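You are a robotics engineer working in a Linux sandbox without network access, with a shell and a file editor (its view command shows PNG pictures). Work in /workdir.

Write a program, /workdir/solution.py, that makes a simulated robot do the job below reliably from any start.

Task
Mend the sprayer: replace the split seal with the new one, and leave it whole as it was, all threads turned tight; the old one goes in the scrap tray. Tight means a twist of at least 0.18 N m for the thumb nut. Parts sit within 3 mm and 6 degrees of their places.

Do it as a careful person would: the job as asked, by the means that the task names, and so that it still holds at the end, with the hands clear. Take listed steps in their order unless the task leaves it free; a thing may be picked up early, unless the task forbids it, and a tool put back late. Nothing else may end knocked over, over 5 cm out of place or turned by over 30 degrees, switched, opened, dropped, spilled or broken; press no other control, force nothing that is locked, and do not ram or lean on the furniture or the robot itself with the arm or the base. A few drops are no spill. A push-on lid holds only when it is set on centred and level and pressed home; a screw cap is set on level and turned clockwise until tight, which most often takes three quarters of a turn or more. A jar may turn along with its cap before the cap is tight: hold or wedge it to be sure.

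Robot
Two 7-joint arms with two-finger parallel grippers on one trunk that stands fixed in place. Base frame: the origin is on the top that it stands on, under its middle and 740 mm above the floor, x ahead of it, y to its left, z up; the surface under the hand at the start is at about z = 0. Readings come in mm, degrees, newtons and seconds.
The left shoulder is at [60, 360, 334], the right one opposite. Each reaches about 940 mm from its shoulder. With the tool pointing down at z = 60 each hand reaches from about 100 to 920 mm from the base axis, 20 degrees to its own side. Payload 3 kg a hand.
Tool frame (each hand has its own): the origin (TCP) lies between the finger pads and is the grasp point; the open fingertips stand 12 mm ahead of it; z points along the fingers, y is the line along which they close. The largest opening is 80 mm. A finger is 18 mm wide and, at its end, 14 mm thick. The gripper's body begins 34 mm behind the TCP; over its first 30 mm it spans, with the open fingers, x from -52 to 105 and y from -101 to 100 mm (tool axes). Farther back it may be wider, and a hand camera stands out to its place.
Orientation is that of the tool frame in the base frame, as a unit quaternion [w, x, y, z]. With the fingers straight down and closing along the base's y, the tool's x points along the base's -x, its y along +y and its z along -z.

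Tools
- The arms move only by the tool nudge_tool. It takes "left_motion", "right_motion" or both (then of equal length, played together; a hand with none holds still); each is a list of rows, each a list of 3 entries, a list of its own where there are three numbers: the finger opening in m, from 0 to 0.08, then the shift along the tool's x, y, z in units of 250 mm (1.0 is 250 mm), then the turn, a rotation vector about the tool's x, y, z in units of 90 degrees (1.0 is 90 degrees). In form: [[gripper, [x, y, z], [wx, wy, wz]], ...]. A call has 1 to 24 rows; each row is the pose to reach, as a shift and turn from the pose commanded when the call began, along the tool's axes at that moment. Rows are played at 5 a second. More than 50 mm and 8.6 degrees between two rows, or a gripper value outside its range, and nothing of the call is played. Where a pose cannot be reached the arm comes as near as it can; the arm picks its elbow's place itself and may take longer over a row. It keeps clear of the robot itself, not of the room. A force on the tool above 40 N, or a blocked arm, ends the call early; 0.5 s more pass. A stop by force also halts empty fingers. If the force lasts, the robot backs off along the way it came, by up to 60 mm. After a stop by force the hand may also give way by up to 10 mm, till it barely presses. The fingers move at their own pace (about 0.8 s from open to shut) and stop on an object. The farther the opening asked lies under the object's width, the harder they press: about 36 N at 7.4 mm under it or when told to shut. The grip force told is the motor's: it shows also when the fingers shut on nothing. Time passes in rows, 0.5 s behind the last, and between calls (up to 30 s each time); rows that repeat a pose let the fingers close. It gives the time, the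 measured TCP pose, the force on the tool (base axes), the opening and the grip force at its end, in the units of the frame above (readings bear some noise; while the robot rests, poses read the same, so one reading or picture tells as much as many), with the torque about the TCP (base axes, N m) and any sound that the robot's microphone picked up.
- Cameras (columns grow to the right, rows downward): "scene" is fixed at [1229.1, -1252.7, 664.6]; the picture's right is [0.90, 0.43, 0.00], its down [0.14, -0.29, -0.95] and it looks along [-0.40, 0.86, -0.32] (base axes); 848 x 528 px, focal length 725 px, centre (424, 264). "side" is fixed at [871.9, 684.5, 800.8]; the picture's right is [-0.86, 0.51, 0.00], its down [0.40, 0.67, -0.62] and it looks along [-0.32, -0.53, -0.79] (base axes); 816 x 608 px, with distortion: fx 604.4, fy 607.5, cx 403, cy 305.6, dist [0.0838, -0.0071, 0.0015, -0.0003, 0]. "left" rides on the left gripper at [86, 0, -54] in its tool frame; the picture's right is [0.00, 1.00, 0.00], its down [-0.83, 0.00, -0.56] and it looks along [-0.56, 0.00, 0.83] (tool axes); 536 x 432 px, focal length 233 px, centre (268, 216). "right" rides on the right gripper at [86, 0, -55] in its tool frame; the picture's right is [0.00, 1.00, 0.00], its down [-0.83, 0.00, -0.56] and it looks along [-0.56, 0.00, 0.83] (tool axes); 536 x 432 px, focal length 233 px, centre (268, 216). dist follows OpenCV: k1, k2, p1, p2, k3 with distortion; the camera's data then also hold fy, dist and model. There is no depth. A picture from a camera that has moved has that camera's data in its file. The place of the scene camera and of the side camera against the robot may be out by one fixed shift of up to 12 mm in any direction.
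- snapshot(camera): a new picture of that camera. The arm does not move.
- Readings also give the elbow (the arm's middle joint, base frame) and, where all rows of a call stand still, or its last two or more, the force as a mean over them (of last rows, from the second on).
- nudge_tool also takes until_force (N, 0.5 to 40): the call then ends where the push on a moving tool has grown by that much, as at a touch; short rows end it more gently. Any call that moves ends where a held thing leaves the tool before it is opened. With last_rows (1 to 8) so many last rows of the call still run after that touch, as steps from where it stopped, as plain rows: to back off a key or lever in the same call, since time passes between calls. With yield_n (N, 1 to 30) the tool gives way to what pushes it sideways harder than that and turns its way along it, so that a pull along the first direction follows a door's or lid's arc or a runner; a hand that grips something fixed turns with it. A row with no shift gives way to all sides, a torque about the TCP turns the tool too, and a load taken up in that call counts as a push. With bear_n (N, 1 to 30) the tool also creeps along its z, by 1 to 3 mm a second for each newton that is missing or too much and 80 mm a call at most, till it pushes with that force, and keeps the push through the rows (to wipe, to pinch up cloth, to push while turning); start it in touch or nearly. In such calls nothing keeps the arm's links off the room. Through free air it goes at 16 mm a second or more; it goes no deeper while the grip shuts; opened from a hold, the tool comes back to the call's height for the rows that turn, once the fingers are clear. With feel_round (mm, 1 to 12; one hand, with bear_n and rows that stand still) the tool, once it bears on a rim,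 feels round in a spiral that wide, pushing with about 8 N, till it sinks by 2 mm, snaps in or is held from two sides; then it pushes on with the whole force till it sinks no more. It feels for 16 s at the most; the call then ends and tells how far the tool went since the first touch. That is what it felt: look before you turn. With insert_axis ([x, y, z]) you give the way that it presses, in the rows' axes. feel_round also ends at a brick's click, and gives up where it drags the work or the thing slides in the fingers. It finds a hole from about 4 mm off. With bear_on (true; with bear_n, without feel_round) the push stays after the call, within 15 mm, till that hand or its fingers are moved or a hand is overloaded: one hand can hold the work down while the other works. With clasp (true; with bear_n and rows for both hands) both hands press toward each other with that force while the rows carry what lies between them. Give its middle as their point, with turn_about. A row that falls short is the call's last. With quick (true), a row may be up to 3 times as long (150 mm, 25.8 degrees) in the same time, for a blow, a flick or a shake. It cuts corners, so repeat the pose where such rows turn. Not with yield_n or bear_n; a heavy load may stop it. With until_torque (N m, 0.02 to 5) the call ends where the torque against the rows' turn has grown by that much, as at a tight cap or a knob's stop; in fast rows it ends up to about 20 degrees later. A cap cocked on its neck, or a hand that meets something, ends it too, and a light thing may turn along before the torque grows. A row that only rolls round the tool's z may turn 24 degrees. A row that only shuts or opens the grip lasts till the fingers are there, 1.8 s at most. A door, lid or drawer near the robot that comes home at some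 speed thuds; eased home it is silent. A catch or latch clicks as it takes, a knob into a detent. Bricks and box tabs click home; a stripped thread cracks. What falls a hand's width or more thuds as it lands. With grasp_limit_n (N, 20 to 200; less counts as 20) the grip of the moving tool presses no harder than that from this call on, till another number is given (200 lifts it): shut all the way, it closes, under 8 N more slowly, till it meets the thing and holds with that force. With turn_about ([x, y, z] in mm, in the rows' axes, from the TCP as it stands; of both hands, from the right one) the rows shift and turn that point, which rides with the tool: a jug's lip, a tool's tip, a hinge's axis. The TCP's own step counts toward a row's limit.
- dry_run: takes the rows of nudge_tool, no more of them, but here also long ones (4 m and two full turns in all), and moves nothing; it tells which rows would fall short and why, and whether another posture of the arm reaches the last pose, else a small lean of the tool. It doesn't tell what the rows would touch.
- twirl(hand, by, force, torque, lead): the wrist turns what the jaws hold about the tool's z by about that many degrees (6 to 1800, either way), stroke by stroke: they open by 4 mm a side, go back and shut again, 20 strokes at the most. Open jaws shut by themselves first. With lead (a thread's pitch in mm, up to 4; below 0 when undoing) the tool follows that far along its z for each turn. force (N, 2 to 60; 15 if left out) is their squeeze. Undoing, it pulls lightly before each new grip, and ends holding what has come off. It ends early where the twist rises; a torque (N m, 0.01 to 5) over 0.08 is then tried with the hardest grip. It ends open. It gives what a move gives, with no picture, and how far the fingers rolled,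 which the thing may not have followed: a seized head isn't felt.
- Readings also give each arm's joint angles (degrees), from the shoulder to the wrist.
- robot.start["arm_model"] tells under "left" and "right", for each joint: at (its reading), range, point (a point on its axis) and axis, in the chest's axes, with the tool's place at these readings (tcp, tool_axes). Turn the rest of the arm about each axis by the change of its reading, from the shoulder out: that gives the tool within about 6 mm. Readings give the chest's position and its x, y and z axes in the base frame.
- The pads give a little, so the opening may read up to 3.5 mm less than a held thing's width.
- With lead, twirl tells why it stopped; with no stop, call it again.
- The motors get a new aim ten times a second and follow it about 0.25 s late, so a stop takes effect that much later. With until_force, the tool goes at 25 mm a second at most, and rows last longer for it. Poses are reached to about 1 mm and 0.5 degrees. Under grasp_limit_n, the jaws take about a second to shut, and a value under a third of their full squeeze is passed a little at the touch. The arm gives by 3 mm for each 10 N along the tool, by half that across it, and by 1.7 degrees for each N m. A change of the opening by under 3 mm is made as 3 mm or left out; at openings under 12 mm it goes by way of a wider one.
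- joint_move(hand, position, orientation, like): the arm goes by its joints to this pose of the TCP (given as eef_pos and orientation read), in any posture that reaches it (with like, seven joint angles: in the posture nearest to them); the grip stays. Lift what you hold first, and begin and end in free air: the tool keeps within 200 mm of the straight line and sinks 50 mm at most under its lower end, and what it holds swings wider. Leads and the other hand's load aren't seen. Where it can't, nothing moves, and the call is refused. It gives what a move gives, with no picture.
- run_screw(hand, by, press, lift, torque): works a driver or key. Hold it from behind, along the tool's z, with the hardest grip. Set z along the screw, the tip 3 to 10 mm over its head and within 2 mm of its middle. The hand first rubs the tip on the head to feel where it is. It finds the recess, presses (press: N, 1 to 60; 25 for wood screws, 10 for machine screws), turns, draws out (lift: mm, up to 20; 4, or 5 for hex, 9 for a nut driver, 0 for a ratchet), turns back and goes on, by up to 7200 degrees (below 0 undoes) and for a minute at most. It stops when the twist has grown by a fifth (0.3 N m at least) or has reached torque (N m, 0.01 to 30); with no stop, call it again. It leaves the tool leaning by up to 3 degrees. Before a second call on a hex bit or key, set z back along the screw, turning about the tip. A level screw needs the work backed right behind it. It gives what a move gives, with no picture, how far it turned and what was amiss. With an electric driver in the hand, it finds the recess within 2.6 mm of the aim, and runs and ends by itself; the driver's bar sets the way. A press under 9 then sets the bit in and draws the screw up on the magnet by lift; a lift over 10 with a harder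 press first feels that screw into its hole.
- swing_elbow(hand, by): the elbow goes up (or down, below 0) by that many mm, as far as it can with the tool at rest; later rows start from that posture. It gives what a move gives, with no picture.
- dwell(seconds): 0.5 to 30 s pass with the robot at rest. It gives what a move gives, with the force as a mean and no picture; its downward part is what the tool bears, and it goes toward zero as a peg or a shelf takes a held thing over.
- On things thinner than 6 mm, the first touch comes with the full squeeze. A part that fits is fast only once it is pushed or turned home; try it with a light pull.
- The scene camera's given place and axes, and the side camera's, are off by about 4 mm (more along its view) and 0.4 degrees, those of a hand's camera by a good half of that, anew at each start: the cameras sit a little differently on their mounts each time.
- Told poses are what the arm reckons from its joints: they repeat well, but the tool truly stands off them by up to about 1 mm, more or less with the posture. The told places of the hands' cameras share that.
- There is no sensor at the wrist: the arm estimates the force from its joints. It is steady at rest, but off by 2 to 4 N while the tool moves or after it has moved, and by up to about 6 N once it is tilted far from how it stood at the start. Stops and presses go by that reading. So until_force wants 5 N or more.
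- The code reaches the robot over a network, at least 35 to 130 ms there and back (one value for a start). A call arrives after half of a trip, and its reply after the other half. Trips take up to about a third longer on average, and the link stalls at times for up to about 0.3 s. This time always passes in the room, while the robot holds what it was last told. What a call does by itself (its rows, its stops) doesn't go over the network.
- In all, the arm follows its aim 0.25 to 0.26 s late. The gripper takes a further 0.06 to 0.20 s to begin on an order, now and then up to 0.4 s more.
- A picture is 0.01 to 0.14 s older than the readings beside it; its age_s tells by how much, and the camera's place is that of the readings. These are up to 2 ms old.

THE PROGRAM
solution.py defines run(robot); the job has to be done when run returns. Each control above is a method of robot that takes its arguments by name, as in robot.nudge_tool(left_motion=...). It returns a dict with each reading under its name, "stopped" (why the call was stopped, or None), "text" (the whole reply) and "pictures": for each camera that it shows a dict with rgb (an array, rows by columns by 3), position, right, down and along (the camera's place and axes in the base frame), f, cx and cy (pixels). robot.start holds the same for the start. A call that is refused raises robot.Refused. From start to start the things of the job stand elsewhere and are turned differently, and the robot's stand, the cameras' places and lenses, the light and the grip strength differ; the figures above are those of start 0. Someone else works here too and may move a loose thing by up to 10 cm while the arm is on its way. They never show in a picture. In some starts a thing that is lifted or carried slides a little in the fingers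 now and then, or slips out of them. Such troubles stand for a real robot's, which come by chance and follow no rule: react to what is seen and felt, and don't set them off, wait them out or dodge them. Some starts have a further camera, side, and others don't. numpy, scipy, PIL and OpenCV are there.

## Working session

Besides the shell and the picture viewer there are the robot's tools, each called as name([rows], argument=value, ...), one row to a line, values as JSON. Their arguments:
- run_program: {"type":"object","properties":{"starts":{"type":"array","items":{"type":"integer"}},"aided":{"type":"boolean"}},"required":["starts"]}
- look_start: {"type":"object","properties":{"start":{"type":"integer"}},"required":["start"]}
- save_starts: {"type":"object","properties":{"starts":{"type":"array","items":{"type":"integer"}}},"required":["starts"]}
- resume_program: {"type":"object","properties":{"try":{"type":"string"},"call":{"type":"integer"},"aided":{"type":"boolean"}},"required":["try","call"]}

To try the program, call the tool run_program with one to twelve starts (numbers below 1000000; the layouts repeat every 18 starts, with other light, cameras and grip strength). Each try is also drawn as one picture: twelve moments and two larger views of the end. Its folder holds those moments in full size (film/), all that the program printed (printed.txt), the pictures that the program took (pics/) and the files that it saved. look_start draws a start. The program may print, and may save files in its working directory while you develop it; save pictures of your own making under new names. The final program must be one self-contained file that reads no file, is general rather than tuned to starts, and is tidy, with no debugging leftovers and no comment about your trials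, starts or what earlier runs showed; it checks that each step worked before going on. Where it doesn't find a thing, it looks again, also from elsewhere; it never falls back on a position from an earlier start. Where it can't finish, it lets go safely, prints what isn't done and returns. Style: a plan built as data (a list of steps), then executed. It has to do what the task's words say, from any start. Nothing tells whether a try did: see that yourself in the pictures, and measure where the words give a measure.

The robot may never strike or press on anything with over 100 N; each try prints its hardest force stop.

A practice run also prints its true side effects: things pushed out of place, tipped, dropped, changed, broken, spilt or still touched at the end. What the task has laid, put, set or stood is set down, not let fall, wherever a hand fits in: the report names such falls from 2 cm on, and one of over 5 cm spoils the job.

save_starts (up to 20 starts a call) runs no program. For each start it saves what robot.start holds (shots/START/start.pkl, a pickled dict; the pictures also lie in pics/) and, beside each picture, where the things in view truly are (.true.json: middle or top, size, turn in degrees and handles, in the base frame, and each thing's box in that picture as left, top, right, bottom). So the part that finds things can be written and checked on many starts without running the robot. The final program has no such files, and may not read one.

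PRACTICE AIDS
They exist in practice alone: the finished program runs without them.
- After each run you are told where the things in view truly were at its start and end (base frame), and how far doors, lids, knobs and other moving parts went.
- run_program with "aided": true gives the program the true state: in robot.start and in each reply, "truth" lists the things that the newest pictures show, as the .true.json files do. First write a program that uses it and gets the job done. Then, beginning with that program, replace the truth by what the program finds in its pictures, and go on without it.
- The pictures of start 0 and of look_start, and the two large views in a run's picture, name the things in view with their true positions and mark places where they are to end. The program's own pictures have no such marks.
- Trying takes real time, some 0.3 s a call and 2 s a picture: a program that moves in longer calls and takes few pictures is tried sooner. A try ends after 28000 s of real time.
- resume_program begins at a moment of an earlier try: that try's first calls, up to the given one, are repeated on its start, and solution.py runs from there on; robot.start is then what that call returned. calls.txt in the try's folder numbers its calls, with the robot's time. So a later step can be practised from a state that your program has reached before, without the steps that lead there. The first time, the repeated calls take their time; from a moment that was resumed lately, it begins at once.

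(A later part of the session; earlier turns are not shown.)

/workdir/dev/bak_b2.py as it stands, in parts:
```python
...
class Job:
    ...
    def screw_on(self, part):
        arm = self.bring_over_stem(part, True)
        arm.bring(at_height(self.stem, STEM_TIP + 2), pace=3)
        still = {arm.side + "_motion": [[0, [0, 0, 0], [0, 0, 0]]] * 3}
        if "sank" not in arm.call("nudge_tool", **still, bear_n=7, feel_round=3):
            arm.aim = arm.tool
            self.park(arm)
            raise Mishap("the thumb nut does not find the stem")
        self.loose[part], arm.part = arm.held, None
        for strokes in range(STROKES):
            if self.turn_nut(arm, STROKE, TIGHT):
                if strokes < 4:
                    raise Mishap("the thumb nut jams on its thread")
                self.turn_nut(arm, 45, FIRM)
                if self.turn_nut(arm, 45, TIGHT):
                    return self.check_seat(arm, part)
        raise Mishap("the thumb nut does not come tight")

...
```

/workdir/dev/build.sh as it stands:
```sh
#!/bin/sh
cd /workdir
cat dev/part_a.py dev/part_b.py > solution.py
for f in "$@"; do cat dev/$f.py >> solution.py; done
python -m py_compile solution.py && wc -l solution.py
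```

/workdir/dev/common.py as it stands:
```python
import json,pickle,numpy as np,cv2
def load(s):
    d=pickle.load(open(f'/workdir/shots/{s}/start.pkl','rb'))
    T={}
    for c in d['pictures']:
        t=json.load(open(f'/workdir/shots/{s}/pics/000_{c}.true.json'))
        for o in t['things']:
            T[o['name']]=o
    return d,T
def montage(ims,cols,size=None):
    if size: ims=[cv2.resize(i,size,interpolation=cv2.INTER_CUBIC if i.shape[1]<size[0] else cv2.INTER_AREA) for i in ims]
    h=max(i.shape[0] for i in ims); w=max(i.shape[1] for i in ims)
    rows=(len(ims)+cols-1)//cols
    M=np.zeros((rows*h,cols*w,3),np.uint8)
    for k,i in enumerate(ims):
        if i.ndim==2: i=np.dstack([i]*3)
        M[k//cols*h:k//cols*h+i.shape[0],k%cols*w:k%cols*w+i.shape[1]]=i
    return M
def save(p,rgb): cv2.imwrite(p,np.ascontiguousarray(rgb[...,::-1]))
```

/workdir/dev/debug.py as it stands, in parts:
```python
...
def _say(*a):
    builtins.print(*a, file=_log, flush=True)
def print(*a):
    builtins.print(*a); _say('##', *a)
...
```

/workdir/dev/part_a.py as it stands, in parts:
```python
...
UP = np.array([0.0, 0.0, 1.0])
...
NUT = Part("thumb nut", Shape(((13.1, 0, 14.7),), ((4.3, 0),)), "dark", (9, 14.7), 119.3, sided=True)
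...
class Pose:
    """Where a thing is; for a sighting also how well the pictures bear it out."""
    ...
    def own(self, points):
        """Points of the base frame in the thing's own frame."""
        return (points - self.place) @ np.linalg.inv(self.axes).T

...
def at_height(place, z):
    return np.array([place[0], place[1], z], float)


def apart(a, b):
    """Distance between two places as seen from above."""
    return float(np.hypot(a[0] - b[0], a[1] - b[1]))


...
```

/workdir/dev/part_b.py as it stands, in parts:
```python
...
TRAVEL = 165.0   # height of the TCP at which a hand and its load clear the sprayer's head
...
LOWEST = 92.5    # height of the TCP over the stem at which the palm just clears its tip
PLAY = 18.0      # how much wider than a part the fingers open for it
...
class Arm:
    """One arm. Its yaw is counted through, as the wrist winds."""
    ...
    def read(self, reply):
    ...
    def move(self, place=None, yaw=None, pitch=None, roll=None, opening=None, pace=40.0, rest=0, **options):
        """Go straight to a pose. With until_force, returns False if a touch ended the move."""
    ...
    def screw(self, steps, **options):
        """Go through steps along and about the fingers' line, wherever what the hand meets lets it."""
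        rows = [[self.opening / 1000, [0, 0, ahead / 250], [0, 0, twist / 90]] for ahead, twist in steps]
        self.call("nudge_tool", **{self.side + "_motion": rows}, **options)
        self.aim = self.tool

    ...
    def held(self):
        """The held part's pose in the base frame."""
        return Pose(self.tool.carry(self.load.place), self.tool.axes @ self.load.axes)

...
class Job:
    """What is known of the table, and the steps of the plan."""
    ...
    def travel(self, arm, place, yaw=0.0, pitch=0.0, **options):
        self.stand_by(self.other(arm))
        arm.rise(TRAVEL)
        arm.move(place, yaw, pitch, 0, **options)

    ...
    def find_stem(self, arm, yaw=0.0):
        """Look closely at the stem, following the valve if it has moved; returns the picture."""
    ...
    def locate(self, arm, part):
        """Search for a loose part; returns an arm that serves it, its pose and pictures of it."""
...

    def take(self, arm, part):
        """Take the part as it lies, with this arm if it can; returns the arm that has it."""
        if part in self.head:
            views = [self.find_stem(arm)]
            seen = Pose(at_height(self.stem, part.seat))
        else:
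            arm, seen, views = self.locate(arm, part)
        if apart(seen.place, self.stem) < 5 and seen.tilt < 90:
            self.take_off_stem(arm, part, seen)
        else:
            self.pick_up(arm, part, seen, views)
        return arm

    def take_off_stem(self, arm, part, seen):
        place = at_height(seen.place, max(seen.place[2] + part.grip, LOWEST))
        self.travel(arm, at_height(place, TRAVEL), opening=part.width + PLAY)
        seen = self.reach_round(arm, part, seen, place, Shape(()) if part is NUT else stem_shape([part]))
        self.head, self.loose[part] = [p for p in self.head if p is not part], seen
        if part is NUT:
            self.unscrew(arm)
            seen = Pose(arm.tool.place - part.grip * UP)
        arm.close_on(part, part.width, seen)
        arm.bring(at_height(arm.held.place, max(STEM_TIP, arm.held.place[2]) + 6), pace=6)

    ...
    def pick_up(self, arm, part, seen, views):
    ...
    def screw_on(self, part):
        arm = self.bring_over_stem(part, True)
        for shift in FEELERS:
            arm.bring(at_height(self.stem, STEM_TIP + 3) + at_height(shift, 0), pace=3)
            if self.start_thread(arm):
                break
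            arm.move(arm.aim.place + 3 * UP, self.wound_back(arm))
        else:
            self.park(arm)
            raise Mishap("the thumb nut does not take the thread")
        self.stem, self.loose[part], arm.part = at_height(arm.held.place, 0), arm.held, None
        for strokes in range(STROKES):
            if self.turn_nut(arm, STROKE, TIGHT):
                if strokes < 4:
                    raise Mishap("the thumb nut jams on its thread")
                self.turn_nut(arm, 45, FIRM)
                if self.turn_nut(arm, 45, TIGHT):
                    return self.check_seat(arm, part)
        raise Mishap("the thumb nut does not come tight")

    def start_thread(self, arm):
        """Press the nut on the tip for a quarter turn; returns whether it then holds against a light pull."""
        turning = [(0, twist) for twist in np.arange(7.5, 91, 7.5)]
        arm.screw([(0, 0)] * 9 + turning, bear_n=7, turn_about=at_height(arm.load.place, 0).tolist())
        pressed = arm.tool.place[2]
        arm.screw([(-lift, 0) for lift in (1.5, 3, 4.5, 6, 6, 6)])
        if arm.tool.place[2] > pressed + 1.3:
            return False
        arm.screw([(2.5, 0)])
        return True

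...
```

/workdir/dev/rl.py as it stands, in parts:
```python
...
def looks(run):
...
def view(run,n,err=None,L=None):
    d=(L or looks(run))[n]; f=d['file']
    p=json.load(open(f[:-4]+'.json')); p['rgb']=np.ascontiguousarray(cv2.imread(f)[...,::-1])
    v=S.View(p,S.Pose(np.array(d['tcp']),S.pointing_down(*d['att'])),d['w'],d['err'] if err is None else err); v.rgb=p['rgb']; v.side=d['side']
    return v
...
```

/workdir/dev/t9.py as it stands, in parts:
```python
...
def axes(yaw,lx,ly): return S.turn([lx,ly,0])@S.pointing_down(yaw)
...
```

View /workdir/out/n.png

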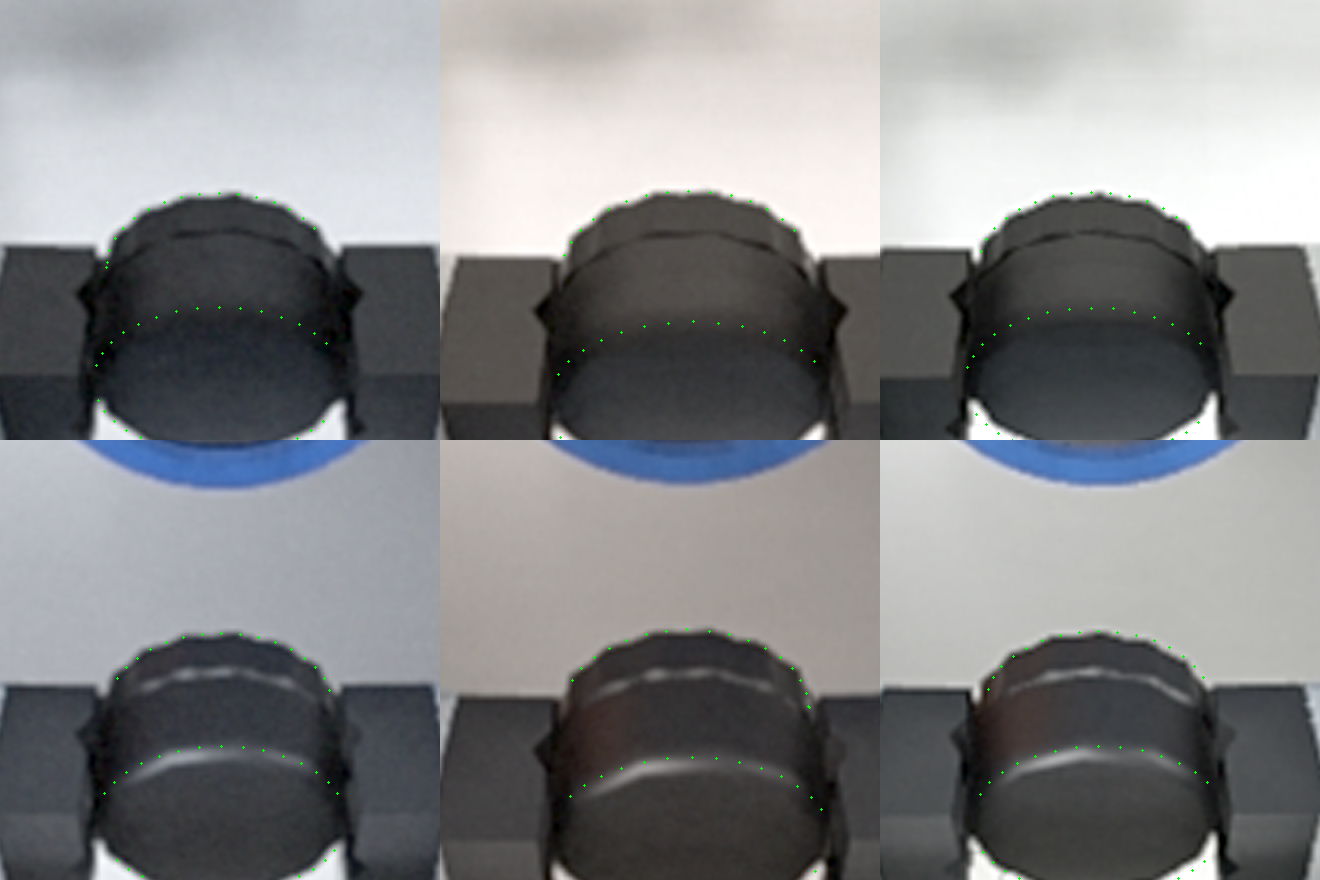

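```bash
cd /workdir; cat > dev/t61.py <<'E'
from rl import *
for run in ['036_start642','036_start238','030_start14']:
    L=looks(run); lines=open(f'/workdir/runs/{run}/log.txt').read().split('===== screw')[1].split('\n')
    n=None; k=0
    for l in lines:
        m=re.match(r'\s+look (\d+)',l)
        if m: n=int(m[1])
        m=re.match(r'\s+check_load \[(.*?)\] tilt (\d+)',l)
        if m and k<2:
            k+=1; v=view(run,n,L=L)
            print(run,n,m[1],'cam in tool',v.tool.own(v.position),'along',v.tool.axes.T@v.axes[2], 'right', v.tool.axes.T@v.axes[0], L[n]['att'])
    c=np.array([view(run,n,L=L).tool.own(view(run,n,L=L).position) for n in L if L[n]['side']=='right'][::2])
    print(c.mean(0),c.std(0),c.min(0),c.max(0))
E
cd dev && python t61.py; cat $(ls /workdir/runs/036_start642/pics/*.json | tail -1)
```

```text
036_start642 84 -3.4  0.7 15.2 cam in tool [ 86.     0.82 -54.9 ] along [-0.56 -0.    0.83] right [0. 1. 0.] [0.0, 0.0, -0.23]
036_start642 85 -5.  -0.2 15.2 cam in tool [ 84.8   -0.34 -55.3 ] along [-0.56  0.    0.83] right [ 0.  1. -0.] [180.11, 0.0, 0.11]
[ 86.11   0.54 -55.08] [0.27 0.26 0.17] [ 85.05  -0.47 -55.56] [ 86.61   1.13 -54.73]
036_start238 80 -0.8  0.6 14.5 cam in tool [ 85.71   0.51 -54.83] along [-0.56  0.    0.83] right [0. 1. 0.] [0.0, 0.11, -0.11]
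036_start238 81 -2.6 -0.6 16.  cam in tool [ 85.09  -0.57 -54.66] along [-0.56 -0.    0.83] right [0. 1. 0.] [179.89, -0.11, 0.11]
[ 85.91   0.64 -55.01] [0.25 0.29 0.19] [ 85.19  -0.54 -55.44] [ 86.3    1.27 -54.54]
030_start14 85 -1.3  0.6 14.4 cam in tool [ 86.61   0.46 -55.04] along [-0.56  0.    0.83] right [ 0.  1. -0.] [0.0, 0.11, 0.46]
030_start14 86 -2.9  0.4 14.4 cam in tool [ 85.09  -0.34 -55.27] along [-0.56 -0.    0.83] right [0. 1. 0.] [179.89, -0.11, -0.23]
[ 86.23   0.23 -55.07] [0.49 0.27 0.19] [ 84.7   -0.44 -55.49] [ 86.72   0.65 -54.7 ]
{"position": [496.8, 332.6, 217.3], "right": [-0.0036, 1.0, 0.0021], "down": [0.8267, 0.0018, 0.5625], "along": [0.5625, 0.0038, -0.8267], "f": 233.3, "cx": 268.0, "cy": 216.0, "age_s": 0.049}
```

```bash
cd /workdir; python - <<'E'
s=open('dev/part_b.py').read()
s=s.replace("        self.stem, self.loose[part], arm.part = at_height(arm.held.place, 0), arm.held, None\n","        self.loose[part], arm.part = arm.held, None\n")
open('dev/part_b.py','w').write(s)
E
cat > dev/bias.py <<'E'

# ---- the nut is aimed off the stem
_bos = Job.bring_over_stem
_rng = np.random.default_rng(int(abs(_time.time() * 1000)) % 100000)
def _bos2(self, part, wound):
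    arm = _bos(self, part, wound)
    if part is NUT:
        a = _rng.uniform(0, 6.28); d = 2.5 * np.array([np.cos(a), np.sin(a), 0])
        arm.load.place += d; print('  [bias]', d)
    return arm
Job.bring_over_stem = _bos2
_st = Job.start_thread
def _st2(self, arm):
    r = _st(self, arm); _say('   START', r); return r
Job.start_thread = _st2
E
dev/build.sh debug nutloss bias
```

```text
1454 solution.py
```

run_program(starts=[14,15,16], aided=true)

```text
start 14: the program ran to its end; ended at 1236 s after 512 calls; force stops 0; side effects: none; picture: runs/037_start14/film.png
truly, at the start (base frame, mm): spray valve middle [541.0, 50.0, 63.0], turned 81.0 degrees; new seal middle [401.0, -221.0, 21.0], turned 81.0 degrees; brass diffuser middle [547.0, 83.0, 89.0], turned 81.0 degrees; rubber bumper middle [547.0, 83.0, 101.0], turned 81.0 degrees; spray face middle [547.0, 83.0, 110.0], turned 81.0 degrees; thumb nut middle [547.0, 83.0, 126.0], turned 81.0 degrees; split seal middle [547.0, 83.0, 80.0], turned 81.0 degrees; spray scrap top [560.0, 325.0, 4.0], turned 65.0 degrees; white parts board middle [500.0, -237.0, 8.0], turned 81.0 degrees; scrap tray middle [560.0, 325.0, 14.0], turned 65.0 degrees; sprayer leaflet middle [174.0, 14.0, 133.0], turned 94.0 degrees
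truly, at the end (base frame, mm): spray valve middle [539.0, 55.0, 63.0], turned 91.0 degrees; new seal middle [539.0, 89.0, 80.0], turned 126.0 degrees; brass diffuser middle [539.0, 89.0, 89.0], turned 89.0 degrees; rubber bumper middle [539.0, 89.0, 101.0], turned 88.0 degrees; spray face middle [539.0, 89.0, 110.0], turned -128.0 degrees; thumb nut middle [539.0, 89.0, 126.0], turned -104.0 degrees; split seal middle [555.0, 324.0, 9.0], turned 90.0 degrees; spray scrap top [560.0, 325.0, 4.0], turned 65.0 degrees; scrap tray middle [560.0, 325.0, 14.0], turned 65.0 degrees; white parts board middle [500.0, -237.0, 8.0], turned 81.0 degrees
  [nut let go]
unscrew the thumb nut: the fingers missed the thumb nut
unscrew the thumb nut: the thumb nut does not come off
take off the spray face: the spray face slipped out of the fingers
  [bias] [-1.7 -1.8  0. ]
screw the thumb nut tight: [interrupted]
  [bias] [ 2.5 -0.5  0. ]
Done: the sprayer has its new seal, the thumb nut is tight, the old seal is in the tray.

start 15: the program ran to its end; ended at 1016 s after 471 calls; force stops 0; side effects: none; picture: runs/037_start15/film.png
truly, at the start (base frame, mm): spray valve middle [542.0, -42.0, 63.0], turned 89.0 degrees; new seal middle [440.0, -330.0, 21.0], turned 89.0 degrees; brass diffuser middle [543.0, -9.0, 89.0], turned 89.0 degrees; rubber bumper middle [543.0, -9.0, 101.0], turned 89.0 degrees; spray face middle [543.0, -9.0, 110.0], turned 89.0 degrees; thumb nut middle [543.0, -9.0, 126.0], turned 89.0 degrees; split seal middle [543.0, -9.0, 80.0], turned 89.0 degrees; spray scrap top [595.0, 246.0, 4.0], turned 125.0 degrees; scrap tray middle [595.0, 246.0, 14.0], turned 125.0 degrees; white parts board middle [540.0, -333.0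, 8.0], turned 89.0 degrees; sprayer leaflet middle [230.0, 55.0, 133.0], turned 88.0 degrees
truly, at the end (base frame, mm): spray valve middle [549.0, -37.0, 63.0], turned 99.0 degrees; new seal middle [545.0, -4.0, 79.0], turned 90.0 degrees; brass diffuser middle [545.0, -4.0, 89.0], turned 133.0 degrees; rubber bumper middle [544.0, -4.0, 101.0], turned 97.0 degrees; spray face middle [545.0, -4.0, 110.0], turned 98.0 degrees; thumb nut middle [544.0, -4.0, 126.0], turned 65.0 degrees; split seal middle [594.0, 246.0, 9.0], turned 98.0 degrees; spray scrap top [595.0, 246.0, 4.0], turned 125.0 degrees; white parts board middle [540.0, -333.0, 8.0], turned 89.0 degrees; scrap tray middle [595.0, 246.0, 14.0], turned 125.0 degrees
  [nut let go]
unscrew the thumb nut: the fingers missed the thumb nut
put on the diffuser: the diffuser is no longer where it was
  [bias] [-2.3  1.   0. ]
screw the thumb nut tight: [interrupted]
  [bias] [-2.5 -0.2  0. ]
Done: the sprayer has its new seal, the thumb nut is tight, the old seal is in the tray.

start 16: the program ran to its end; ended at 984 s after 449 calls; force stops 1, the hardest at 40 N; side effects: none; picture: runs/037_start16/film.png
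truly, at the start (base frame, mm): spray valve middle [506.0, -28.0, 63.0], turned 90.0 degrees; new seal middle [411.0, -318.0, 21.0], turned 90.0 degrees; brass diffuser middle [506.0, 6.0, 89.0], turned 90.0 degrees; rubber bumper middle [506.0, 6.0, 101.0], turned 90.0 degrees; spray face middle [506.0, 6.0, 110.0], turned 90.0 degrees; thumb nut middle [506.0, 6.0, 126.0], turned 90.0 degrees; split seal middle [506.0, 6.0, 80.0], turned 90.0 degrees; spray scrap top [560.0, 266.0, 4.0], turned 93.0 degrees; scrap tray middle [560.0, 266.0, 14.0], turned 93.0 degrees; white parts board middle [511.0, -318.0, 8.0], turned 90.0 degrees
truly, at the end (base frame, mm): spray valve middle [514.0, -20.0, 63.0], turned 96.0 degrees; new seal middle [510.0, 13.0, 79.0], turned 68.0 degrees; brass diffuser middle [510.0, 13.0, 89.0], turned 101.0 degrees; rubber bumper middle [511.0, 14.0, 101.0], turned 99.0 degrees; spray face middle [510.0, 13.0, 110.0], turned 105.0 degrees; thumb nut middle [510.0, 13.0, 126.0], turned 174.0 degrees; split seal middle [557.0, 266.0, 9.0], turned 99.0 degrees; spray scrap top [560.0, 266.0, 4.0], turned 93.0 degrees; white parts board middle [511.0, -318.0, 8.0], turned 90.0 degrees; scrap tray middle [560.0, 266.0, 14.0], turned 93.0 degrees
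  [nut let go]
unscrew the thumb nut: the fingers missed the thumb nut
  [bias] [-1.9  1.7  0. ]
screw the thumb nut tight: [interrupted]
  [bias] [-2.5  0.1  0. ]
Done: the sprayer has its new seal, the thumb nut is tight, the old seal is in the tray.
```

```bash
cd /workdir; for s in 14 15 16; do echo "#### $s"; awk '/===== screw/{f=1} f' runs/037_start$s/log.txt | grep -B3 "START" | grep -v "^--" | cut -c1-125 | awk '/START/{print} !/START/{ if ($0 ~ /\[180 +0 +0\]/) print; else if ($0 ~ /\[90 /) print }' | sed 's/ r nudge aim//; s/ q \[.*//' | head -44; done; grep -n "40 N\|force on" runs/037_start16/log.txt | cut -c1-220
```

```text
#### 14
 903.4 [542.6  87.1 142.9] [180   0   0] err [ 0.6 -0.1 -0.3] w 25.9/29.7 F [ 1.6  0.4 -0.4]
 908.1 [542.8  87.1 142.8] [180   0   0] err [-5.3 -1.3 -3.3] w 25.9/30.0 F [1.1 2.4 5.6]
 909.9 [537.5  85.8 139.5] [90  0  0] err [-1.2 -1.9  1.9] w 25.9/29.9 F [ 1.4  0.6 -0.6]
   START False
 918.8 [544.1  87.4 142.9] [180   0   0] err [-4.1 -0.2 -4.3] w 25.9/29.8 F [2.8 3.2 5.4]
   START True
1025.0 [538.6  88.3 142.2] [180   0   0] err [ 0.   0.9 -5.9] w 25.9/30.1 F [ 0.9 -0.3  7.3]
1026.8 [538.6  89.2 136.3] [90  0  0] err [0.  0.  0.1] w 25.9/29.6 F [ 5.7  4.1 -4.8]
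1027.5 [538.6  89.2 136.4] [90  0  0] err [0. 0. 0.] w 25.9/30.1 F [ 4.   2.5 -0.7]
   START True
#### 15
 660.6 [548.9  -1.8 142.7] [180   0   0] err [ 0.3 -0.2  0.6] w 25.7/28.3 F [ 0.1  0.2 -1. ]
 665.4 [549.   -1.9 142.9] [180   0   0] err [ 0.1 -3.6 -3.4] w 25.7/28.9 F [-1.5  0.4  8.5]
 667.2 [549.1  -5.5 139.5] [90  0  0] err [-1.1 -0.4  2.4] w 25.7/28.6 F [ 0.3  0.8 -1.6]
   START False
 671.2 [550.2  -1.9 142.7] [180   0   0] err [-0.4  0.3 -0.5] w 25.7/29.1 F [-0.3 -1.1  0.1]
 676.0 [550.   -1.8 142.5] [180   0   0] err [-0.4 -4.1 -3. ] w 25.7/28.9 F [-1.1 -1.5  8. ]
 677.8 [549.6  -5.9 139.5] [90  0  0] err [-0.5  0.2  2.2] w 25.7/28.5 F [0.2 0.5 0.1]
   START False
 686.8 [547.7  -1.9 142.9] [180   0   0] err [-0.7 -0.8 -4.6] w 25.4/27.7 F [3.9 8.3 5.1]
 688.6 [547.   -2.7 138.3] [90  0  0] err [-1.2 -0.4  0.1] w 25.4/28.0 F [ 5.  11.  -7.5]
 689.4 [545.8  -3.1 138.4] [90  0  0] err [-0.1  0.5 -0.3] w 25.4/27.6 F [ 2.1 10.2 -1.5]
   START True
 789.8 [548.6  -2.4 142.2] [180   0   0] err [-0.5 -0.2  0.3] w 25.7/25.7 F [-0.3  0.9 -0.5]
 794.6 [548.4  -2.4 142.3] [180   0   0] err [-1.7 -3.2 -3.6] w 25.7/25.8 F [-0.9 -0.5  6.9]
 796.4 [546.7  -5.6 138.7] [90  0  0] err [ 0.1 -0.3  3.3] w 25.7/25.4 F [-1.3  0.6 -0.5]
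   START False
 800.6 [549.9  -2.4 142.2] [180   0   0] err [-0.2  0.2 -0.6] w 25.7/25.6 F [ 1.8  0.3 -0.1]
 805.4 [549.8  -2.3 142. ] [180   0   0] err [-1.4 -2.5 -3.4] w 25.7/25.8 F [1.1 0.8 8.3]
 807.2 [548.4  -4.8 138.6] [90  0  0] err [-0.7 -0.4  2.6] w 25.7/25.8 F [ 0.9  0.9 -0.4]
   START False
 816.1 [547.3  -2.4 142.1] [180   0   0] err [-1.2 -0.5 -4.7] w 25.7/26.2 F [0.9 6.5 5.7]
 817.9 [546.1  -2.9 137.4] [90  0  0] err [-2.3  0.1  0.1] w 25.7/26.0 F [ 1.8  9.  -7.9]
 818.7 [543.8  -2.8 137.5] [90  0  0] err [ 0.   0.1 -0.1] w 25.7/25.8 F [-1.6  7.1 -2.6]
   START True
#### 16
 587.4 [517.5  15.8 143.6] [180   0   0] err [0.  0.5 0.2] w 25.6/35.5 F [0.7 3.  0.4]
 592.2 [517.5  16.  143.6] [180   0   0] err [-2.9 -5.8 -4.8] w 25.6/34.5 F [1.4 0.3 6.8]
 593.9 [514.6  10.2 138.8] [90  0  0] err [-0.8 -0.8  3.4] w 25.6/34.8 F [2.1 2.8 0.2]
   START False
 598.2 [518.8  15.8 143.6] [180   0   0] err [-0.1  0.3 -0.1] w 25.6/34.9 F [1.1 2.7 0.7]
 603.1 [518.7  15.9 143.5] [180   0   0] err [-2.8 -5.5 -4.9] w 25.6/35.4 F [1.1 1.6 5.7]
 604.8 [515.9  10.4 138.6] [90  0  0] err [-0.7 -0.6  2.3] w 25.6/35.3 F [ 2.   1.9 -0.3]
   START False
 609.2 [516.2  15.8 143.6] [180   0   0] err [-0.5  0.3  0.6] w 25.2/35.0 F [0.6 1.6 1.1]
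 613.9 [516.   15.9 143.8] [180   0   0] err [-3.2 -5.4 -2.5] w 25.2/34.5 F [0.4 1.9 5.9]
 615.8 [512.8  10.5 141.3] [90  0  0] err [-0.6 -1.1  3.3] w 25.2/35.3 F [ 2.6  1.9 -0.6]
   START False
 620.1 [517.5  17.1 143.6] [180   0   0] err [-0.5  0.5  0.2] w 25.2/35.3 F [1.7 0.6 0.6]
 624.9 [517.3  17.3 143.6] [180   0   0] err [-3.7 -3.9 -3. ] w 25.6/35.2 F [2.6 5.9 5.1]
 626.6 [513.6  13.4 140.6] [90  0  0] err [ 0.4 -2.5  4.2] w 25.2/34.8 F [1.  1.4 0.8]
   START False
 631.1 [517.5  14.5 143.6] [180   0   0] err [-0.5  0.7 -0.2] w 25.2/34.7 F [1.9 1.6 1.4]
 635.8 [517.3  14.7 143.5] [180   0   0] err [-3.1 -6.  -2. ] w 25.2/35.0 F [4.2 1.3 5.9]
 637.6 [514.2   8.7 141.5] [90  0  1] err [-1.  -0.6  2.8] w 25.2/35.1 F [ 1.   2.7 -1.2]
   START False
 642.1 [519.5  17.8 143.6] [180   0   0] err [-0.2  0.3 -0.7] w 25.2/35.1 F [ 1.8  1.  -0.2]
 646.9 [519.4  17.9 143.3] [180   0   0] err [-2.7 -5.8 -2.1] w 25.2/35.1 F [1.1 0.1 6.2]
 648.6 [516.7  12.1 141.2] [90  0  0] err [-1.  -0.6  3. ] w 25.2/34.6 F [2.1 0.6 0.5]
   START False
 657.8 [515.4  14.  143.5] [180   0   0] err [-1.7 -1.2 -3.6] w 25.2/35.1 F [ 7.7 14.2  6.7]
 659.5 [513.7  12.8 139.9] [90 -1  0] err [-2.4 -1.3  0.3] w 25.2/35.3 F [ 3.2 12.4 -3. ]
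 660.3 [511.3  11.5 140.2] [90  0  0] err [0.  0.1 0. ] w 25.2/35.1 F [ 2.1 10.8  1. ]
   START True
 761.3 [515.3  13.6 142.2] [180   0   0] err [ 0.2 -0.   0.3] w 25.6/34.5 F [0.7 1.8 0.1]
 766.1 [515.4  13.6 142.3] [180   0   0] err [-4.3 -1.4 -4.7] w 25.6/34.7 F [4.3 6.5 2.8]
 767.8 [511.1  12.2 137.6] [90  0  0] err [ 0.2 -2.4  3.7] w 25.6/34.6 F [0.8 1.1 0.6]
   START False
 771.9 [516.6  13.6 142.2] [180   0   0] err [-0.6  0.8 -0.4] w 25.6/34.6 F [1.2 1.4 1.2]
 776.7 [516.4  13.9 142.1] [180   0   0] err [-3.7 -3.4 -3.8] w 25.6/34.5 F [ 2.8 -0.1  7.2]
 778.4 [512.7  10.5 138.3] [90  0  0] err [-1.  -0.5  2. ] w 25.6/34.4 F [ 2.1  1.7 -1.2]
   START False
 787.3 [513.8  13.6 142.2] [180   0   0] err [-2.5 -1.9 -5. ] w 25.6/34.8 F [4.8 5.5 6.8]
 789.0 [511.3  11.7 137.2] [90  0  0] err [-1.3  0.2 -0.1] w 25.6/34.2 F [ 5.7 10.2 -5.5]
 789.8 [510.   11.9 137.1] [90  0  0] err [0. 0. 0.] w 25.6/34.9 F [ 6.5  9.6 -2. ]
   START True
126: 217.0 r twirl aim [507.9   6.4 136.2] [0 0 0] err [-13.5  -4.5   0.4] w 0.0/19.9 F [-4.8  0.5  1.5] q [ -10   50 -145] -191.0 the force on the tool passed its limit at 40 N (the readings
142: 256.5 r nudge aim [ 492.7 -267.3   10.9] [0 0 0] err [0.3 0.  9.8] w 25.2/33.6 F [1.5 0.9 1.3] q [ 5  4 19]  row 7: the force on the tool changed by as much as was asked
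179: 288.5 r nudge aim [ 494.8 -363.8   17. ] [0 0 0] err [ 0.   0.  10.7] w 17.6/35.0 F [0.9 2.3 3. ] q [-7  5  7]  row 7: the force on the tool changed by as much as was asked
211: 319.8 r nudge aim [ 584.9 -364.2   11. ] [0 0 0] err [ 0.3  0.1 10.8] w 56.9/20.6 F [0.9 1.9 1.8] q [-11   9   9]  row 7: the force on the tool changed by as much as was asked
243: 352.6 r nudge aim [ 584.5 -268.    11.9] [0 0 0] err [ 0.3  0.2 10.4] w 34.6/35.0 F [1.  1.2 0.1] q [-4 12 22]  row 6: the force on the tool changed by as much as was asked
276: 387.7 l nudge aim [558.2 266.4  10.5] [0 0 0] err [ 0.3  0.7 10.2] w 42.1/19.1 F [0.1 1.1 1.6] q [-18  24  36]  row 7: the force on the tool changed by as much as was asked
```

```bash
cd /workdir; for s in 16 14; do echo "#### $s"; awk '/===== unscrew/{f=1} /===== take off the spray face/{f=0} f' runs/037_start$s/log.txt | grep -v "look \|fit " | sed 's/ r nudge aim//; s/ q \[[^]]*\]//' | cut -c1-210 | head -48; done
```

```text
#### 16
===== unscrew the thumb nut
  57.3 l nudge aim [470. 480. 330.] [0 0 0] err [-0.2  0.3  0.6] w 79.9/0.1 F [ 0.4 -0.7 -0.9]  
  60.7 [531.7   5.9 165. ] [0 0 0] err [-0.3  0.6  0.2] w 79.9/0.1 F [1.6 0.7 0.8]  
  62.0 [506.2   6.6 165. ] [0 0 0] err [ 0.3 -0.4  0.2] w 43.9/0.0 F [ 1.   0.5 -1.5]  
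  62.8 [506.2   6.6 155.3] [0 0 0] err [-0.2  0.4  0.1] w 43.9/0.0 F [ 2.4  1.8 -0.1]  
  65.2 [506.2   6.6 133.3] [0 0 0] err [ 0.5 -0.2  0.1] w 43.9/0.0 F [0.5 0.7 1. ]  
 130.2 r twirl aim [506.3   6.5 133.3] [0 0 0] err [ 0.5 -0.5  3.5] w 41.0/0.1 F [0.3 1.9 0.2] -900.0 
 131.4 [506.2   6.6 136.8] [180   0   0] err [ 0.1  0.1 -0.4] w 44.3/0.0 F [0.4 0.1 1.6]  
 177.1 r twirl aim [506.2   6.6 136.7] [180   0   0] err [0.1 0.3 7. ] w 26.3/20.6 F [ 0.9  0.7 -0.2] -620.0 it has come off its thread and is still held
 178.2 [506.3   6.9 143.7] [260   0   0] err [0. 0. 0.] w 44.3/0.0 F [0.9 0.6 0.1]  
 179.0 [506.3   6.9 173.7] [260   0   0] err [0.1 0.  0. ] w 44.3/0.1 F [ 0.4  2.7 -0.8]  
##   [nut let go]
 180.6 [506.3   6.9 173.7] [260   0   0] err [0.1 0.2 0. ] w 0.0/27.1 F [ 0.6  2.1 -0.4]  
 182.2 [506.4   7.  173.7] [260   0   0] err [0.  0.1 0. ] w 0.0/27.2 F [ 0.5  1.8 -0.3]  
 183.1 [506.4   7.  173.7] [260   0   0] err [ 0.   0.1 -0.1] w 43.9/0.0 F [ 0.5  2.1 -0.3]  
## unscrew the thumb nut: the fingers missed the thumb nut
 183.9 [506.4   7.  173.7] [260   0   0] err [ 0.   0.1 -0.1] w 43.9/0.1 F [ 0.4  1.9 -0.6]  
 184.6 l nudge aim [469.9 480.1 330.2] [0 0 0] err [ 0.1 -0.3  0.3] w 79.9/0.2 F [ 0.4 -0.6 -1. ]  
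 189.6 [506.2   6.8 168.2] [97  0  0] err [ 0.2 -0.1 -0. ] w 43.9/0.0 F [1.6 1.5 1.1]  
 193.0 [506.2   6.6 165. ] [0 0 0] err [-0.3  0.2  0.5] w 43.9/0.1 F [ 0.   1.1 -0.3]  
 194.3 [566.2   6.6 165. ] [0 0 0] err [ 0.4 -0.1 -0.4] w 43.9/0.1 F [-0.4  3.4  1. ]  
      seen_on_stem thumb nut: [507.7   6.8 122.3] tilt 0 q 0.82 e 66 stem [506.3   6.8   0. ] (0.3s)
 195.7 [506.3   6.8 165. ] [0 0 0] err [-0.5  0.4  0.6] w 43.9/0.1 F [ 0.8  2.6 -0.7]  
 197.0 [566.3   6.8 165. ] [0 0 0] err [-0.1 -0.5 -0.4] w 43.9/0.1 F [0.4 1.5 0.5]  
      seen_on_stem thumb nut: [507.9   6.6 122. ] tilt 0 q 0.83 e 67 stem [506.3   6.7   0. ] (0.4s)
 198.3 [507.9   6.6 165. ] [0 0 0] err [0.  0.2 0.4] w 43.9/0.1 F [1.4 2.2 0.4]  
 199.1 [507.9   6.6 158. ] [0 0 0] err [-0.1  0.2 -0.8] w 43.9/0.1 F [1.2 3.9 1.6]  
 201.4 [507.9   6.6 136. ] [0 0 0] err [ 0.1 -0.7  0.6] w 43.9/0.0 F [1.  1.6 0.8]  
 217.0 r twirl aim [507.9   6.4 136.2] [0 0 0] err [-13.5  -4.5   0.4] w 0.0/19.9 F [-4.8  0.5  1.5] -191.0 the force on the tool passed its limit at 40 N (the readings
 218.3 [506.3   6.7 136.6] [210   0   0] err [ 1.3  0.1 -0.4] w 44.3/0.1 F [1.8 2.2 0.8]  
 237.2 r twirl aim [506.8   6.7 136.5] [210   0   0] err [6.1 7.1 5.2] w 25.9/19.9 F [ 1.8  1.8 -1.5] -240.0 it has come off its thread and is still held
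 238.4 [512.9  13.8 141.7] [269   0   0] err [ 0.   0.  -0.1] w 25.6/34.6 F [ 1.7  1.9 -1.5]  
 239.1 [512.9  13.8 147.6] [269   0   0] err [-0.   0.1  0.1] w 25.6/34.0 F [-0.1  0.6 -0.7]  
      can_reach (array([ 495.2, -267.3,   18. ]), 0, 0) True (0.0s)
 240.0 [512.9  13.9 165. ] [269   0   0] err [ 0.1 -0.3  0.7] w 25.6/34.2 F [ 1.1  2.8 -2. ]  
 241.2 [411.3   6.7 165. ] [269   0   0] err [-0.4 -0.3 -0.3] w 25.6/33.9 F [ 1.9  2.  -0.3]  
 242.7 [ 436.3 -163.3   70. ] [269   0   0] err [-0.  -0.2 -0.4] w 25.6/33.9 F [1.4 1.9 0.2]  
 247.8 [ 472.3 -226.9   69.9] [105   0   0] err [-0.   0.5  0.6] w 25.6/34.0 F [ 0.   1.8 -0.7]  
 251.1 [ 495.2 -267.3   70. ] [0 0 0] err [-0.5 -0.  -0.4] w 25.6/34.0 F [0.3 2.5 0.8]  
 251.9 [ 495.  -267.3   69.9] [0 0 0] err [-0.2  0.2  0.4] w 25.6/34.3 F [ 0.9  2.1 -0.1]  
 252.6 [ 495.2 -267.3   56.9] [0 0 0] err [ 0.4  0.7 -0.4] w 25.2/32.7 F [1.6 1.  2.5]  
      check_load [-2.5  0.  13.9] tilt 180 q 0.69 e 0 square True (0.1s)
 254.6 [ 492.7 -267.3   28.9] [0 0 0] err [0.1 0.5 0.3] w 25.2/33.5 F [1.3 0.5 0.4]  
 256.5 [ 492.7 -267.3   10.9] [0 0 0] err [0.3 0.  9.8] w 25.2/33.6 F [1.5 0.9 1.3]  row 7: the force on the tool changed by as much as was asked
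 258.0 [ 493.  -267.3   20.7] [0 0 0] err [ 0.   0.  -0.1] w 44.3/0.1 F [1.2 0.8 0.9]  
 258.8 [ 493.  -267.3   55.7] [0 0 0] err [-0.4 -0.8  0.2] w 44.3/0.0 F [2.3 1.9 0.1]  
 259.9 [ 492.9 -267.6  165. ] [0 0 0] err [0.2 0.3 0.4] w 44.3/0.0 F [ 1.   0.5 -0.8]  
 260.9 [ 520.5 -267.3  165. ] [0 0 0] err [-0.  -0.2 -0.7] w 44.3/0.1 F [-0.1  0.5  0.7]  
#### 14
===== unscrew the thumb nut
  58.0 l nudge aim [470. 480. 330.] [0 0 0] err [-0.3 -0.6 -0.1] w 79.9/0.1 F [0.2 0.2 0. ]  
  61.8 [571.4  84.  165. ] [0 0 0] err [ 0.1  0.4 -0.2] w 79.9/0.1 F [ 1.2  1.2 -0.6]  
  63.2 [545.7  84.1 165. ] [0 0 0] err [0.6 0.1 0.4] w 44.0/0.2 F [ 1.   1.5 -0.2]  
  64.1 [545.7  84.1 155.3] [0 0 0] err [0.4 0.2 0.1] w 44.0/0.1 F [ 1.3  1.1 -0.3]  
  66.5 [545.7  84.1 133.3] [0 0 0] err [ 0.7  0.1 -0.2] w 44.0/0.2 F [0.6 2.3 0.1]  
 139.8 r twirl aim [545.9  84.2 133.2] [0 0 0] err [ 0.1 -0.5  4.1] w 40.8/0.1 F [ 0.4  1.6 -0.6] -900.0 
 141.1 [545.7  84.1 137.3] [179   0   0] err [ 0.2 -0.4  0. ] w 43.7/0.2 F [ 0.7  1.1 -0.7]  
 186.4 r twirl aim [545.8  84.  137.3] [179   0   0] err [ 0.  -0.4  7.1] w 25.9/18.2 F [0.8 1.  0.7] -620.0 it has come off its thread and is still held
 187.5 [545.8  83.6 144.4] [259   0   0] err [ 0.   0.  -0.1] w 43.7/0.1 F [0.9 0.8 0.4]  
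 188.3 [545.8  83.6 174.4] [259   0   0] err [-0.3 -0.5 -0.5] w 43.7/0.3 F [-0.8  1.2 -0.3]  
##   [nut let go]
 189.4 [545.7  83.4 174.2] [259   0   0] err [ 0.  -0.1 -0.1] w 3.8/0.1 F [-0.8  1.6  0. ]  
 191.0 [545.7  83.4 174.2] [259   0   0] err [ 0.  -0.1 -0.1] w 0.0/0.1 F [-0.7  1.6  0. ]  
 192.4 [545.7  83.4 174.1] [259   0   0] err [ 0.  -0.1 -0.1] w 44.3/0.1 F [-0.7  1.6 -0.2]  
## unscrew the thumb nut: the fingers missed the thumb nut
 193.1 [545.7  83.3 174.1] [259   0   0] err [ 0.  -0.  -0.1] w 44.3/0.1 F [-0.7  1.5 -0.1]  
 194.6 l nudge aim [469.9 479.8 330. ] [0 0 0] err [-0.4  0.1 -0.2] w 79.9/0.1 F [ 0.4 -0.4  0.5]  
 199.6 [545.7  83.8 168.4] [96  0  0] err [ 0.3 -0.   0.1] w 44.3/0.0 F [ 0.3  1.  -0.1]  
 203.0 [545.7  84.1 165. ] [0 0 0] err [0.2 0.4 0.6] w 44.3/0.1 F [0.3 0.9 0. ]  
 204.3 [605.7  84.1 165. ] [0 0 0] err [ 0.1 -0.2 -0.2] w 44.3/0.0 F [2.  2.5 0.9]  
      seen_on_stem thumb nut: [547.   83.9 122.5] tilt 0 q 0.83 e 68 stem [545.6  84.1   0. ] (0.4s)
 205.8 [545.6  84.1 165. ] [0 0 0] err [ 0.2  0.2 -0.5] w 44.3/0.3 F [-0.2  0.5 -0.9]  
 207.1 [605.6  84.1 165. ] [0 0 0] err [-0.1 -0.1 -0.6] w 44.3/0.1 F [0.8 0.7 0.6]  
      seen_on_stem thumb nut: [546.9  84.1 122.6] tilt 0 q 0.81 e 64 stem [545.8  84.2   0. ] (0.3s)
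 208.3 [546.9  84.1 165. ] [0 0 0] err [ 0.1 -0.4  0.6] w 44.3/0.1 F [0.4 1.7 0.2]  
 209.1 [546.9  84.1 158.6] [0 0 0] err [ 0.1 -0.3 -0.4] w 44.3/0.0 F [ 0.1  0.6 -0.2]  
 211.5 [546.9  84.1 136.6] [0 0 0] err [-0.   0.7 -0.1] w 44.3/0.2 F [0.3 1.2 0.9]  
 289.9 r twirl aim [546.9  84.4 136.6] [0 0 0] err [4.  4.8 2.2] w 60.8/0.1 F [0.8 1.4 0.1] -408.0 
 291.1 [545.8  84.2 138.8] [135   0   0] err [-0.1 -0.4  0. ] w 43.7/0.0 F [1.3 1.3 0. ]  
 382.1 r twirl aim [545.8  84.1 138.8] [135   0   0] err [ 0.5  5.5 10.9] w 40.5/0.0 F [0.9 1.1 0.7] -726.0 it turns too hard, or the strokes slip, at about 0.41 N m
 383.4 [545.8  84.2 149.7] [112   0   0] err [ 0.   0.  -0.3] w 44.3/0.0 F [0.9 1.4 0.4]  
 386.6 r twirl aim [545.8  84.2 149.6] [112   0   0] err [0.6 0.3 1.9] w 0.0/0.1 F [1.1 1.1 1.2] 0.0 the jaws are shut, and hold nothing
 387.9 [545.8  84.2 151.5] [112   0   0] err [-0.5  0.   0. ] w 43.7/0.0 F [0.4 1.2 1. ]  
 390.2 r twirl aim [545.6  84.2 151.5] [112   0   0] err [-0.2  0.   0. ] w 0.0/29.6 F [0.3 1.1 1.1] 0.0 the jaws are shut, and hold nothing
 391.5 [545.8  84.2 151.5] [112   0   0] err [-0.4 -0.1  0.2] w 44.3/0.1 F [ 1.4  1.  -0.1]  
## unscrew the thumb nut: the thumb nut does not come off
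 392.3 [545.7  84.2 151.6] [112   0   0] err [-0.3  0.   0. ] w 44.3/0.0 F [1.4 1.1 0. ]  
 393.0 l nudge aim [469.8 479.8 329.9] [0 0 0] err [-0.2  0.1 -0.2] w 79.9/0.1 F [ 0.5 -0.1  0.9]  
 394.4 [545.6  84.2 181.6] [112   0   0] err [ 0.1  0.2 -0.5] w 44.3/0.1 F [1.1 1.1 0.2]  
 398.1 [545.8  84.2 165. ] [0 0 0] err [ 0.2 -0.5  0.1] w 44.3/0.1 F [2.  0.8 0.6]  
 399.5 [605.8  84.2 165. ] [0 0 0] err [ 0.2  0.2 -0.2] w 44.3/0.1 F [0.5 1.3 0.2]  
      seen_on_stem thumb nut: [546.8  90.5 122.4] tilt 0 q 0.81 e 65 stem [545.4  90.4   0. ] (0.4s)
 401.0 [545.4  90.4 165. ] [0 0 0] err [-0.2  0.2 -0.1] w 44.3/0.0 F [1.2 0.2 0.1]  
 402.3 [605.4  90.4 165. ] [0 0 0] err [ 0.6 -0.5  0.2] w 44.3/0.0 F [-0.6  1.   0.4]  
      seen_on_stem thumb nut: [546.4  90.5 122.6] tilt 0 q 0.84 e 69 stem [545.3  90.4   0. ] (0.3s)
 403.6 [546.4  90.5 165. ] [0 0 0] err [-0.3 -0.4  0.3] w 44.3/0.1 F [ 1.  -0.8  0.2]  
 404.3 [546.4  90.5 158.6] [0 0 0] err [-0.5  0.7 -0.5] w 44.3/0.1 F [0.7 0.3 0. ]  
```

```bash
cd /workdir; grep -n " 541.2 s\| 546.0 s" runs/036_start238/calls.txt; cat > dev/x1.py <<'E'


def run(robot):
    arm = Arm(robot, 'right', {}); arm.opening = 0
    home = arm.tool.place.copy()
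    for by in (7.5, 15, 22.5, 30, 45, 60):
        turning = [(0, twist) for twist in np.arange(7.5, by + 1, 7.5)]
        arm.screw([(0, 0)] * 9 + turning, bear_n=7, turn_about=[-1.5, 0, 0])
        pressed = arm.tool.place.copy()
        arm.screw([(-lift, 0) for lift in (1.5, 3, 4.5, 6, 6, 6)])
        print(by, np.round(pressed - home, 1), np.round(arm.tool.place - pressed, 1))
        if arm.tool.place[2] < pressed[2] + 1.3: return
        arm.move(arm.aim.place + 3 * UP, 180)
        arm.move(home, pace=3)
E
dev/build.sh x1
```

```text
310:310 541.2 s nudge_tool
311:311 546.0 s nudge_tool
1380 solution.py
```

resume_program(try="036_start238", call=310, aided=true)

```text
start 238: the program ran to its end; ended at 546 s after 2 calls; force stops 0; side effects: spray nut is still touched; picture: runs/038_start238/film.png
truly, at the start (base frame, mm): spray valve middle [539.0, 54.0, 63.0], turned 85.0 degrees; new seal middle [419.0, -228.0, 21.0], turned 85.0 degrees; brass diffuser middle [542.0, 87.0, 89.0], turned 85.0 degrees; rubber bumper middle [542.0, 87.0, 101.0], turned 85.0 degrees; spray face middle [542.0, 87.0, 110.0], turned 85.0 degrees; thumb nut middle [542.0, 87.0, 126.0], turned 85.0 degrees; split seal middle [542.0, 87.0, 80.0], turned 85.0 degrees; spray scrap top [585.0, 371.0, 4.0], turned 123.0 degrees; scrap tray middle [585.0, 371.0, 14.0], turned 123.0 degrees; white parts board middle [519.0, -236.0, 8.0], turned 85.0 degrees
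truly, at the end (base frame, mm): spray valve middle [539.0, 54.0, 63.0], turned 85.0 degrees; new seal middle [542.0, 87.0, 80.0], turned 85.0 degrees; brass diffuser middle [542.0, 87.0, 90.0], turned 85.0 degrees; rubber bumper middle [542.0, 87.0, 102.0], turned 84.0 degrees; spray face middle [542.0, 87.0, 111.0], turned 85.0 degrees; thumb nut middle [542.0, 87.0, 131.0], turned 73.0 degrees; split seal middle [585.0, 369.0, 9.0], turned 85.0 degrees; spray scrap top [585.0, 371.0, 4.0], turned 123.0 degrees; scrap tray middle [585.0, 371.0, 14.0], turned 123.0 degrees; sprayer leaflet middle [202.0, 23.0, 133.0], turned 83.0 degrees; white parts board middle [519.0, -236.0, 8.0], turned 85.0 degrees
7.5 [-0.5 -0.3 -5.7] [ 0.  -0.1  0.1]
```

```bash
cd /workdir; python - <<'E'
s=open('dev/part_b.py').read()
s=s.replace('''        """Press the nut on the tip for a quarter turn; returns whether it then holds against a light pull."""
        turning = [(0, twist) for twist in np.arange(7.5, 91, 7.5)]
''','''        """Press the nut on the tip and turn it a little; returns whether it then holds against a light pull."""
        turning = [(0, twist) for twist in (7.5, 15, 22.5, 30)]
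''')
old=s[s.index("    def take(self, arm, part):"):s.index("        self.travel(arm, at_height(place, TRAVEL), opening=part.width + PLAY)")]
new='''    def take(self, arm, part):
        """Take the part as it lies, with this arm if it can; returns the arm that has it."""
        if part in self.head:
            self.find_stem(arm)
            self.take_off_stem(arm, part, part.seat)
            return arm
        arm, seen, views = self.locate(arm, part)
        if apart(seen.place, self.stem) < 5 and seen.tilt < 90:
            self.take_off_stem(arm, part, seen.place[2])
        else:
            self.pick_up(arm, part, seen, views)
        return arm

    def take_off_stem(self, arm, part, height):
        seen = Pose(at_height(self.stem, height))
        place = at_height(self.stem, max(height + part.grip, LOWEST))
'''
s=s.replace(old,new)
open('dev/part_b.py','w').write(s)
E
sed -n '/def take_off_stem/,/def pick_up/p' dev/part_b.py; dev/build.sh debug nutloss bias
```

```text
    def take_off_stem(self, arm, part, height):
        seen = Pose(at_height(self.stem, height))
        place = at_height(self.stem, max(height + part.grip, LOWEST))
        self.travel(arm, at_height(place, TRAVEL), opening=part.width + PLAY)
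        seen = self.reach_round(arm, part, seen, place, Shape(()) if part is NUT else stem_shape([part]))
        self.head, self.loose[part] = [p for p in self.head if p is not part], seen
        if part is NUT:
            self.unscrew(arm)
            seen = Pose(arm.tool.place - part.grip * UP)
        arm.close_on(part, part.width, seen)
        arm.bring(at_height(arm.held.place, max(STEM_TIP, arm.held.place[2]) + 6), pace=6)

    def unscrew(self, arm):
        for force in (20, 20, 30, 40):
            stopped = arm.call("twirl", hand=arm.side, by=-900, force=force, lead=-STEM_PITCH)
            if "come off" in stopped:
                return
            arm.move(at_height(self.stem, arm.aim.place[2]), opening=NUT.width + PLAY)
        raise Mishap("the thumb nut does not come off")

    def pick_up(self, arm, part, seen, views):
1455 solution.py
```

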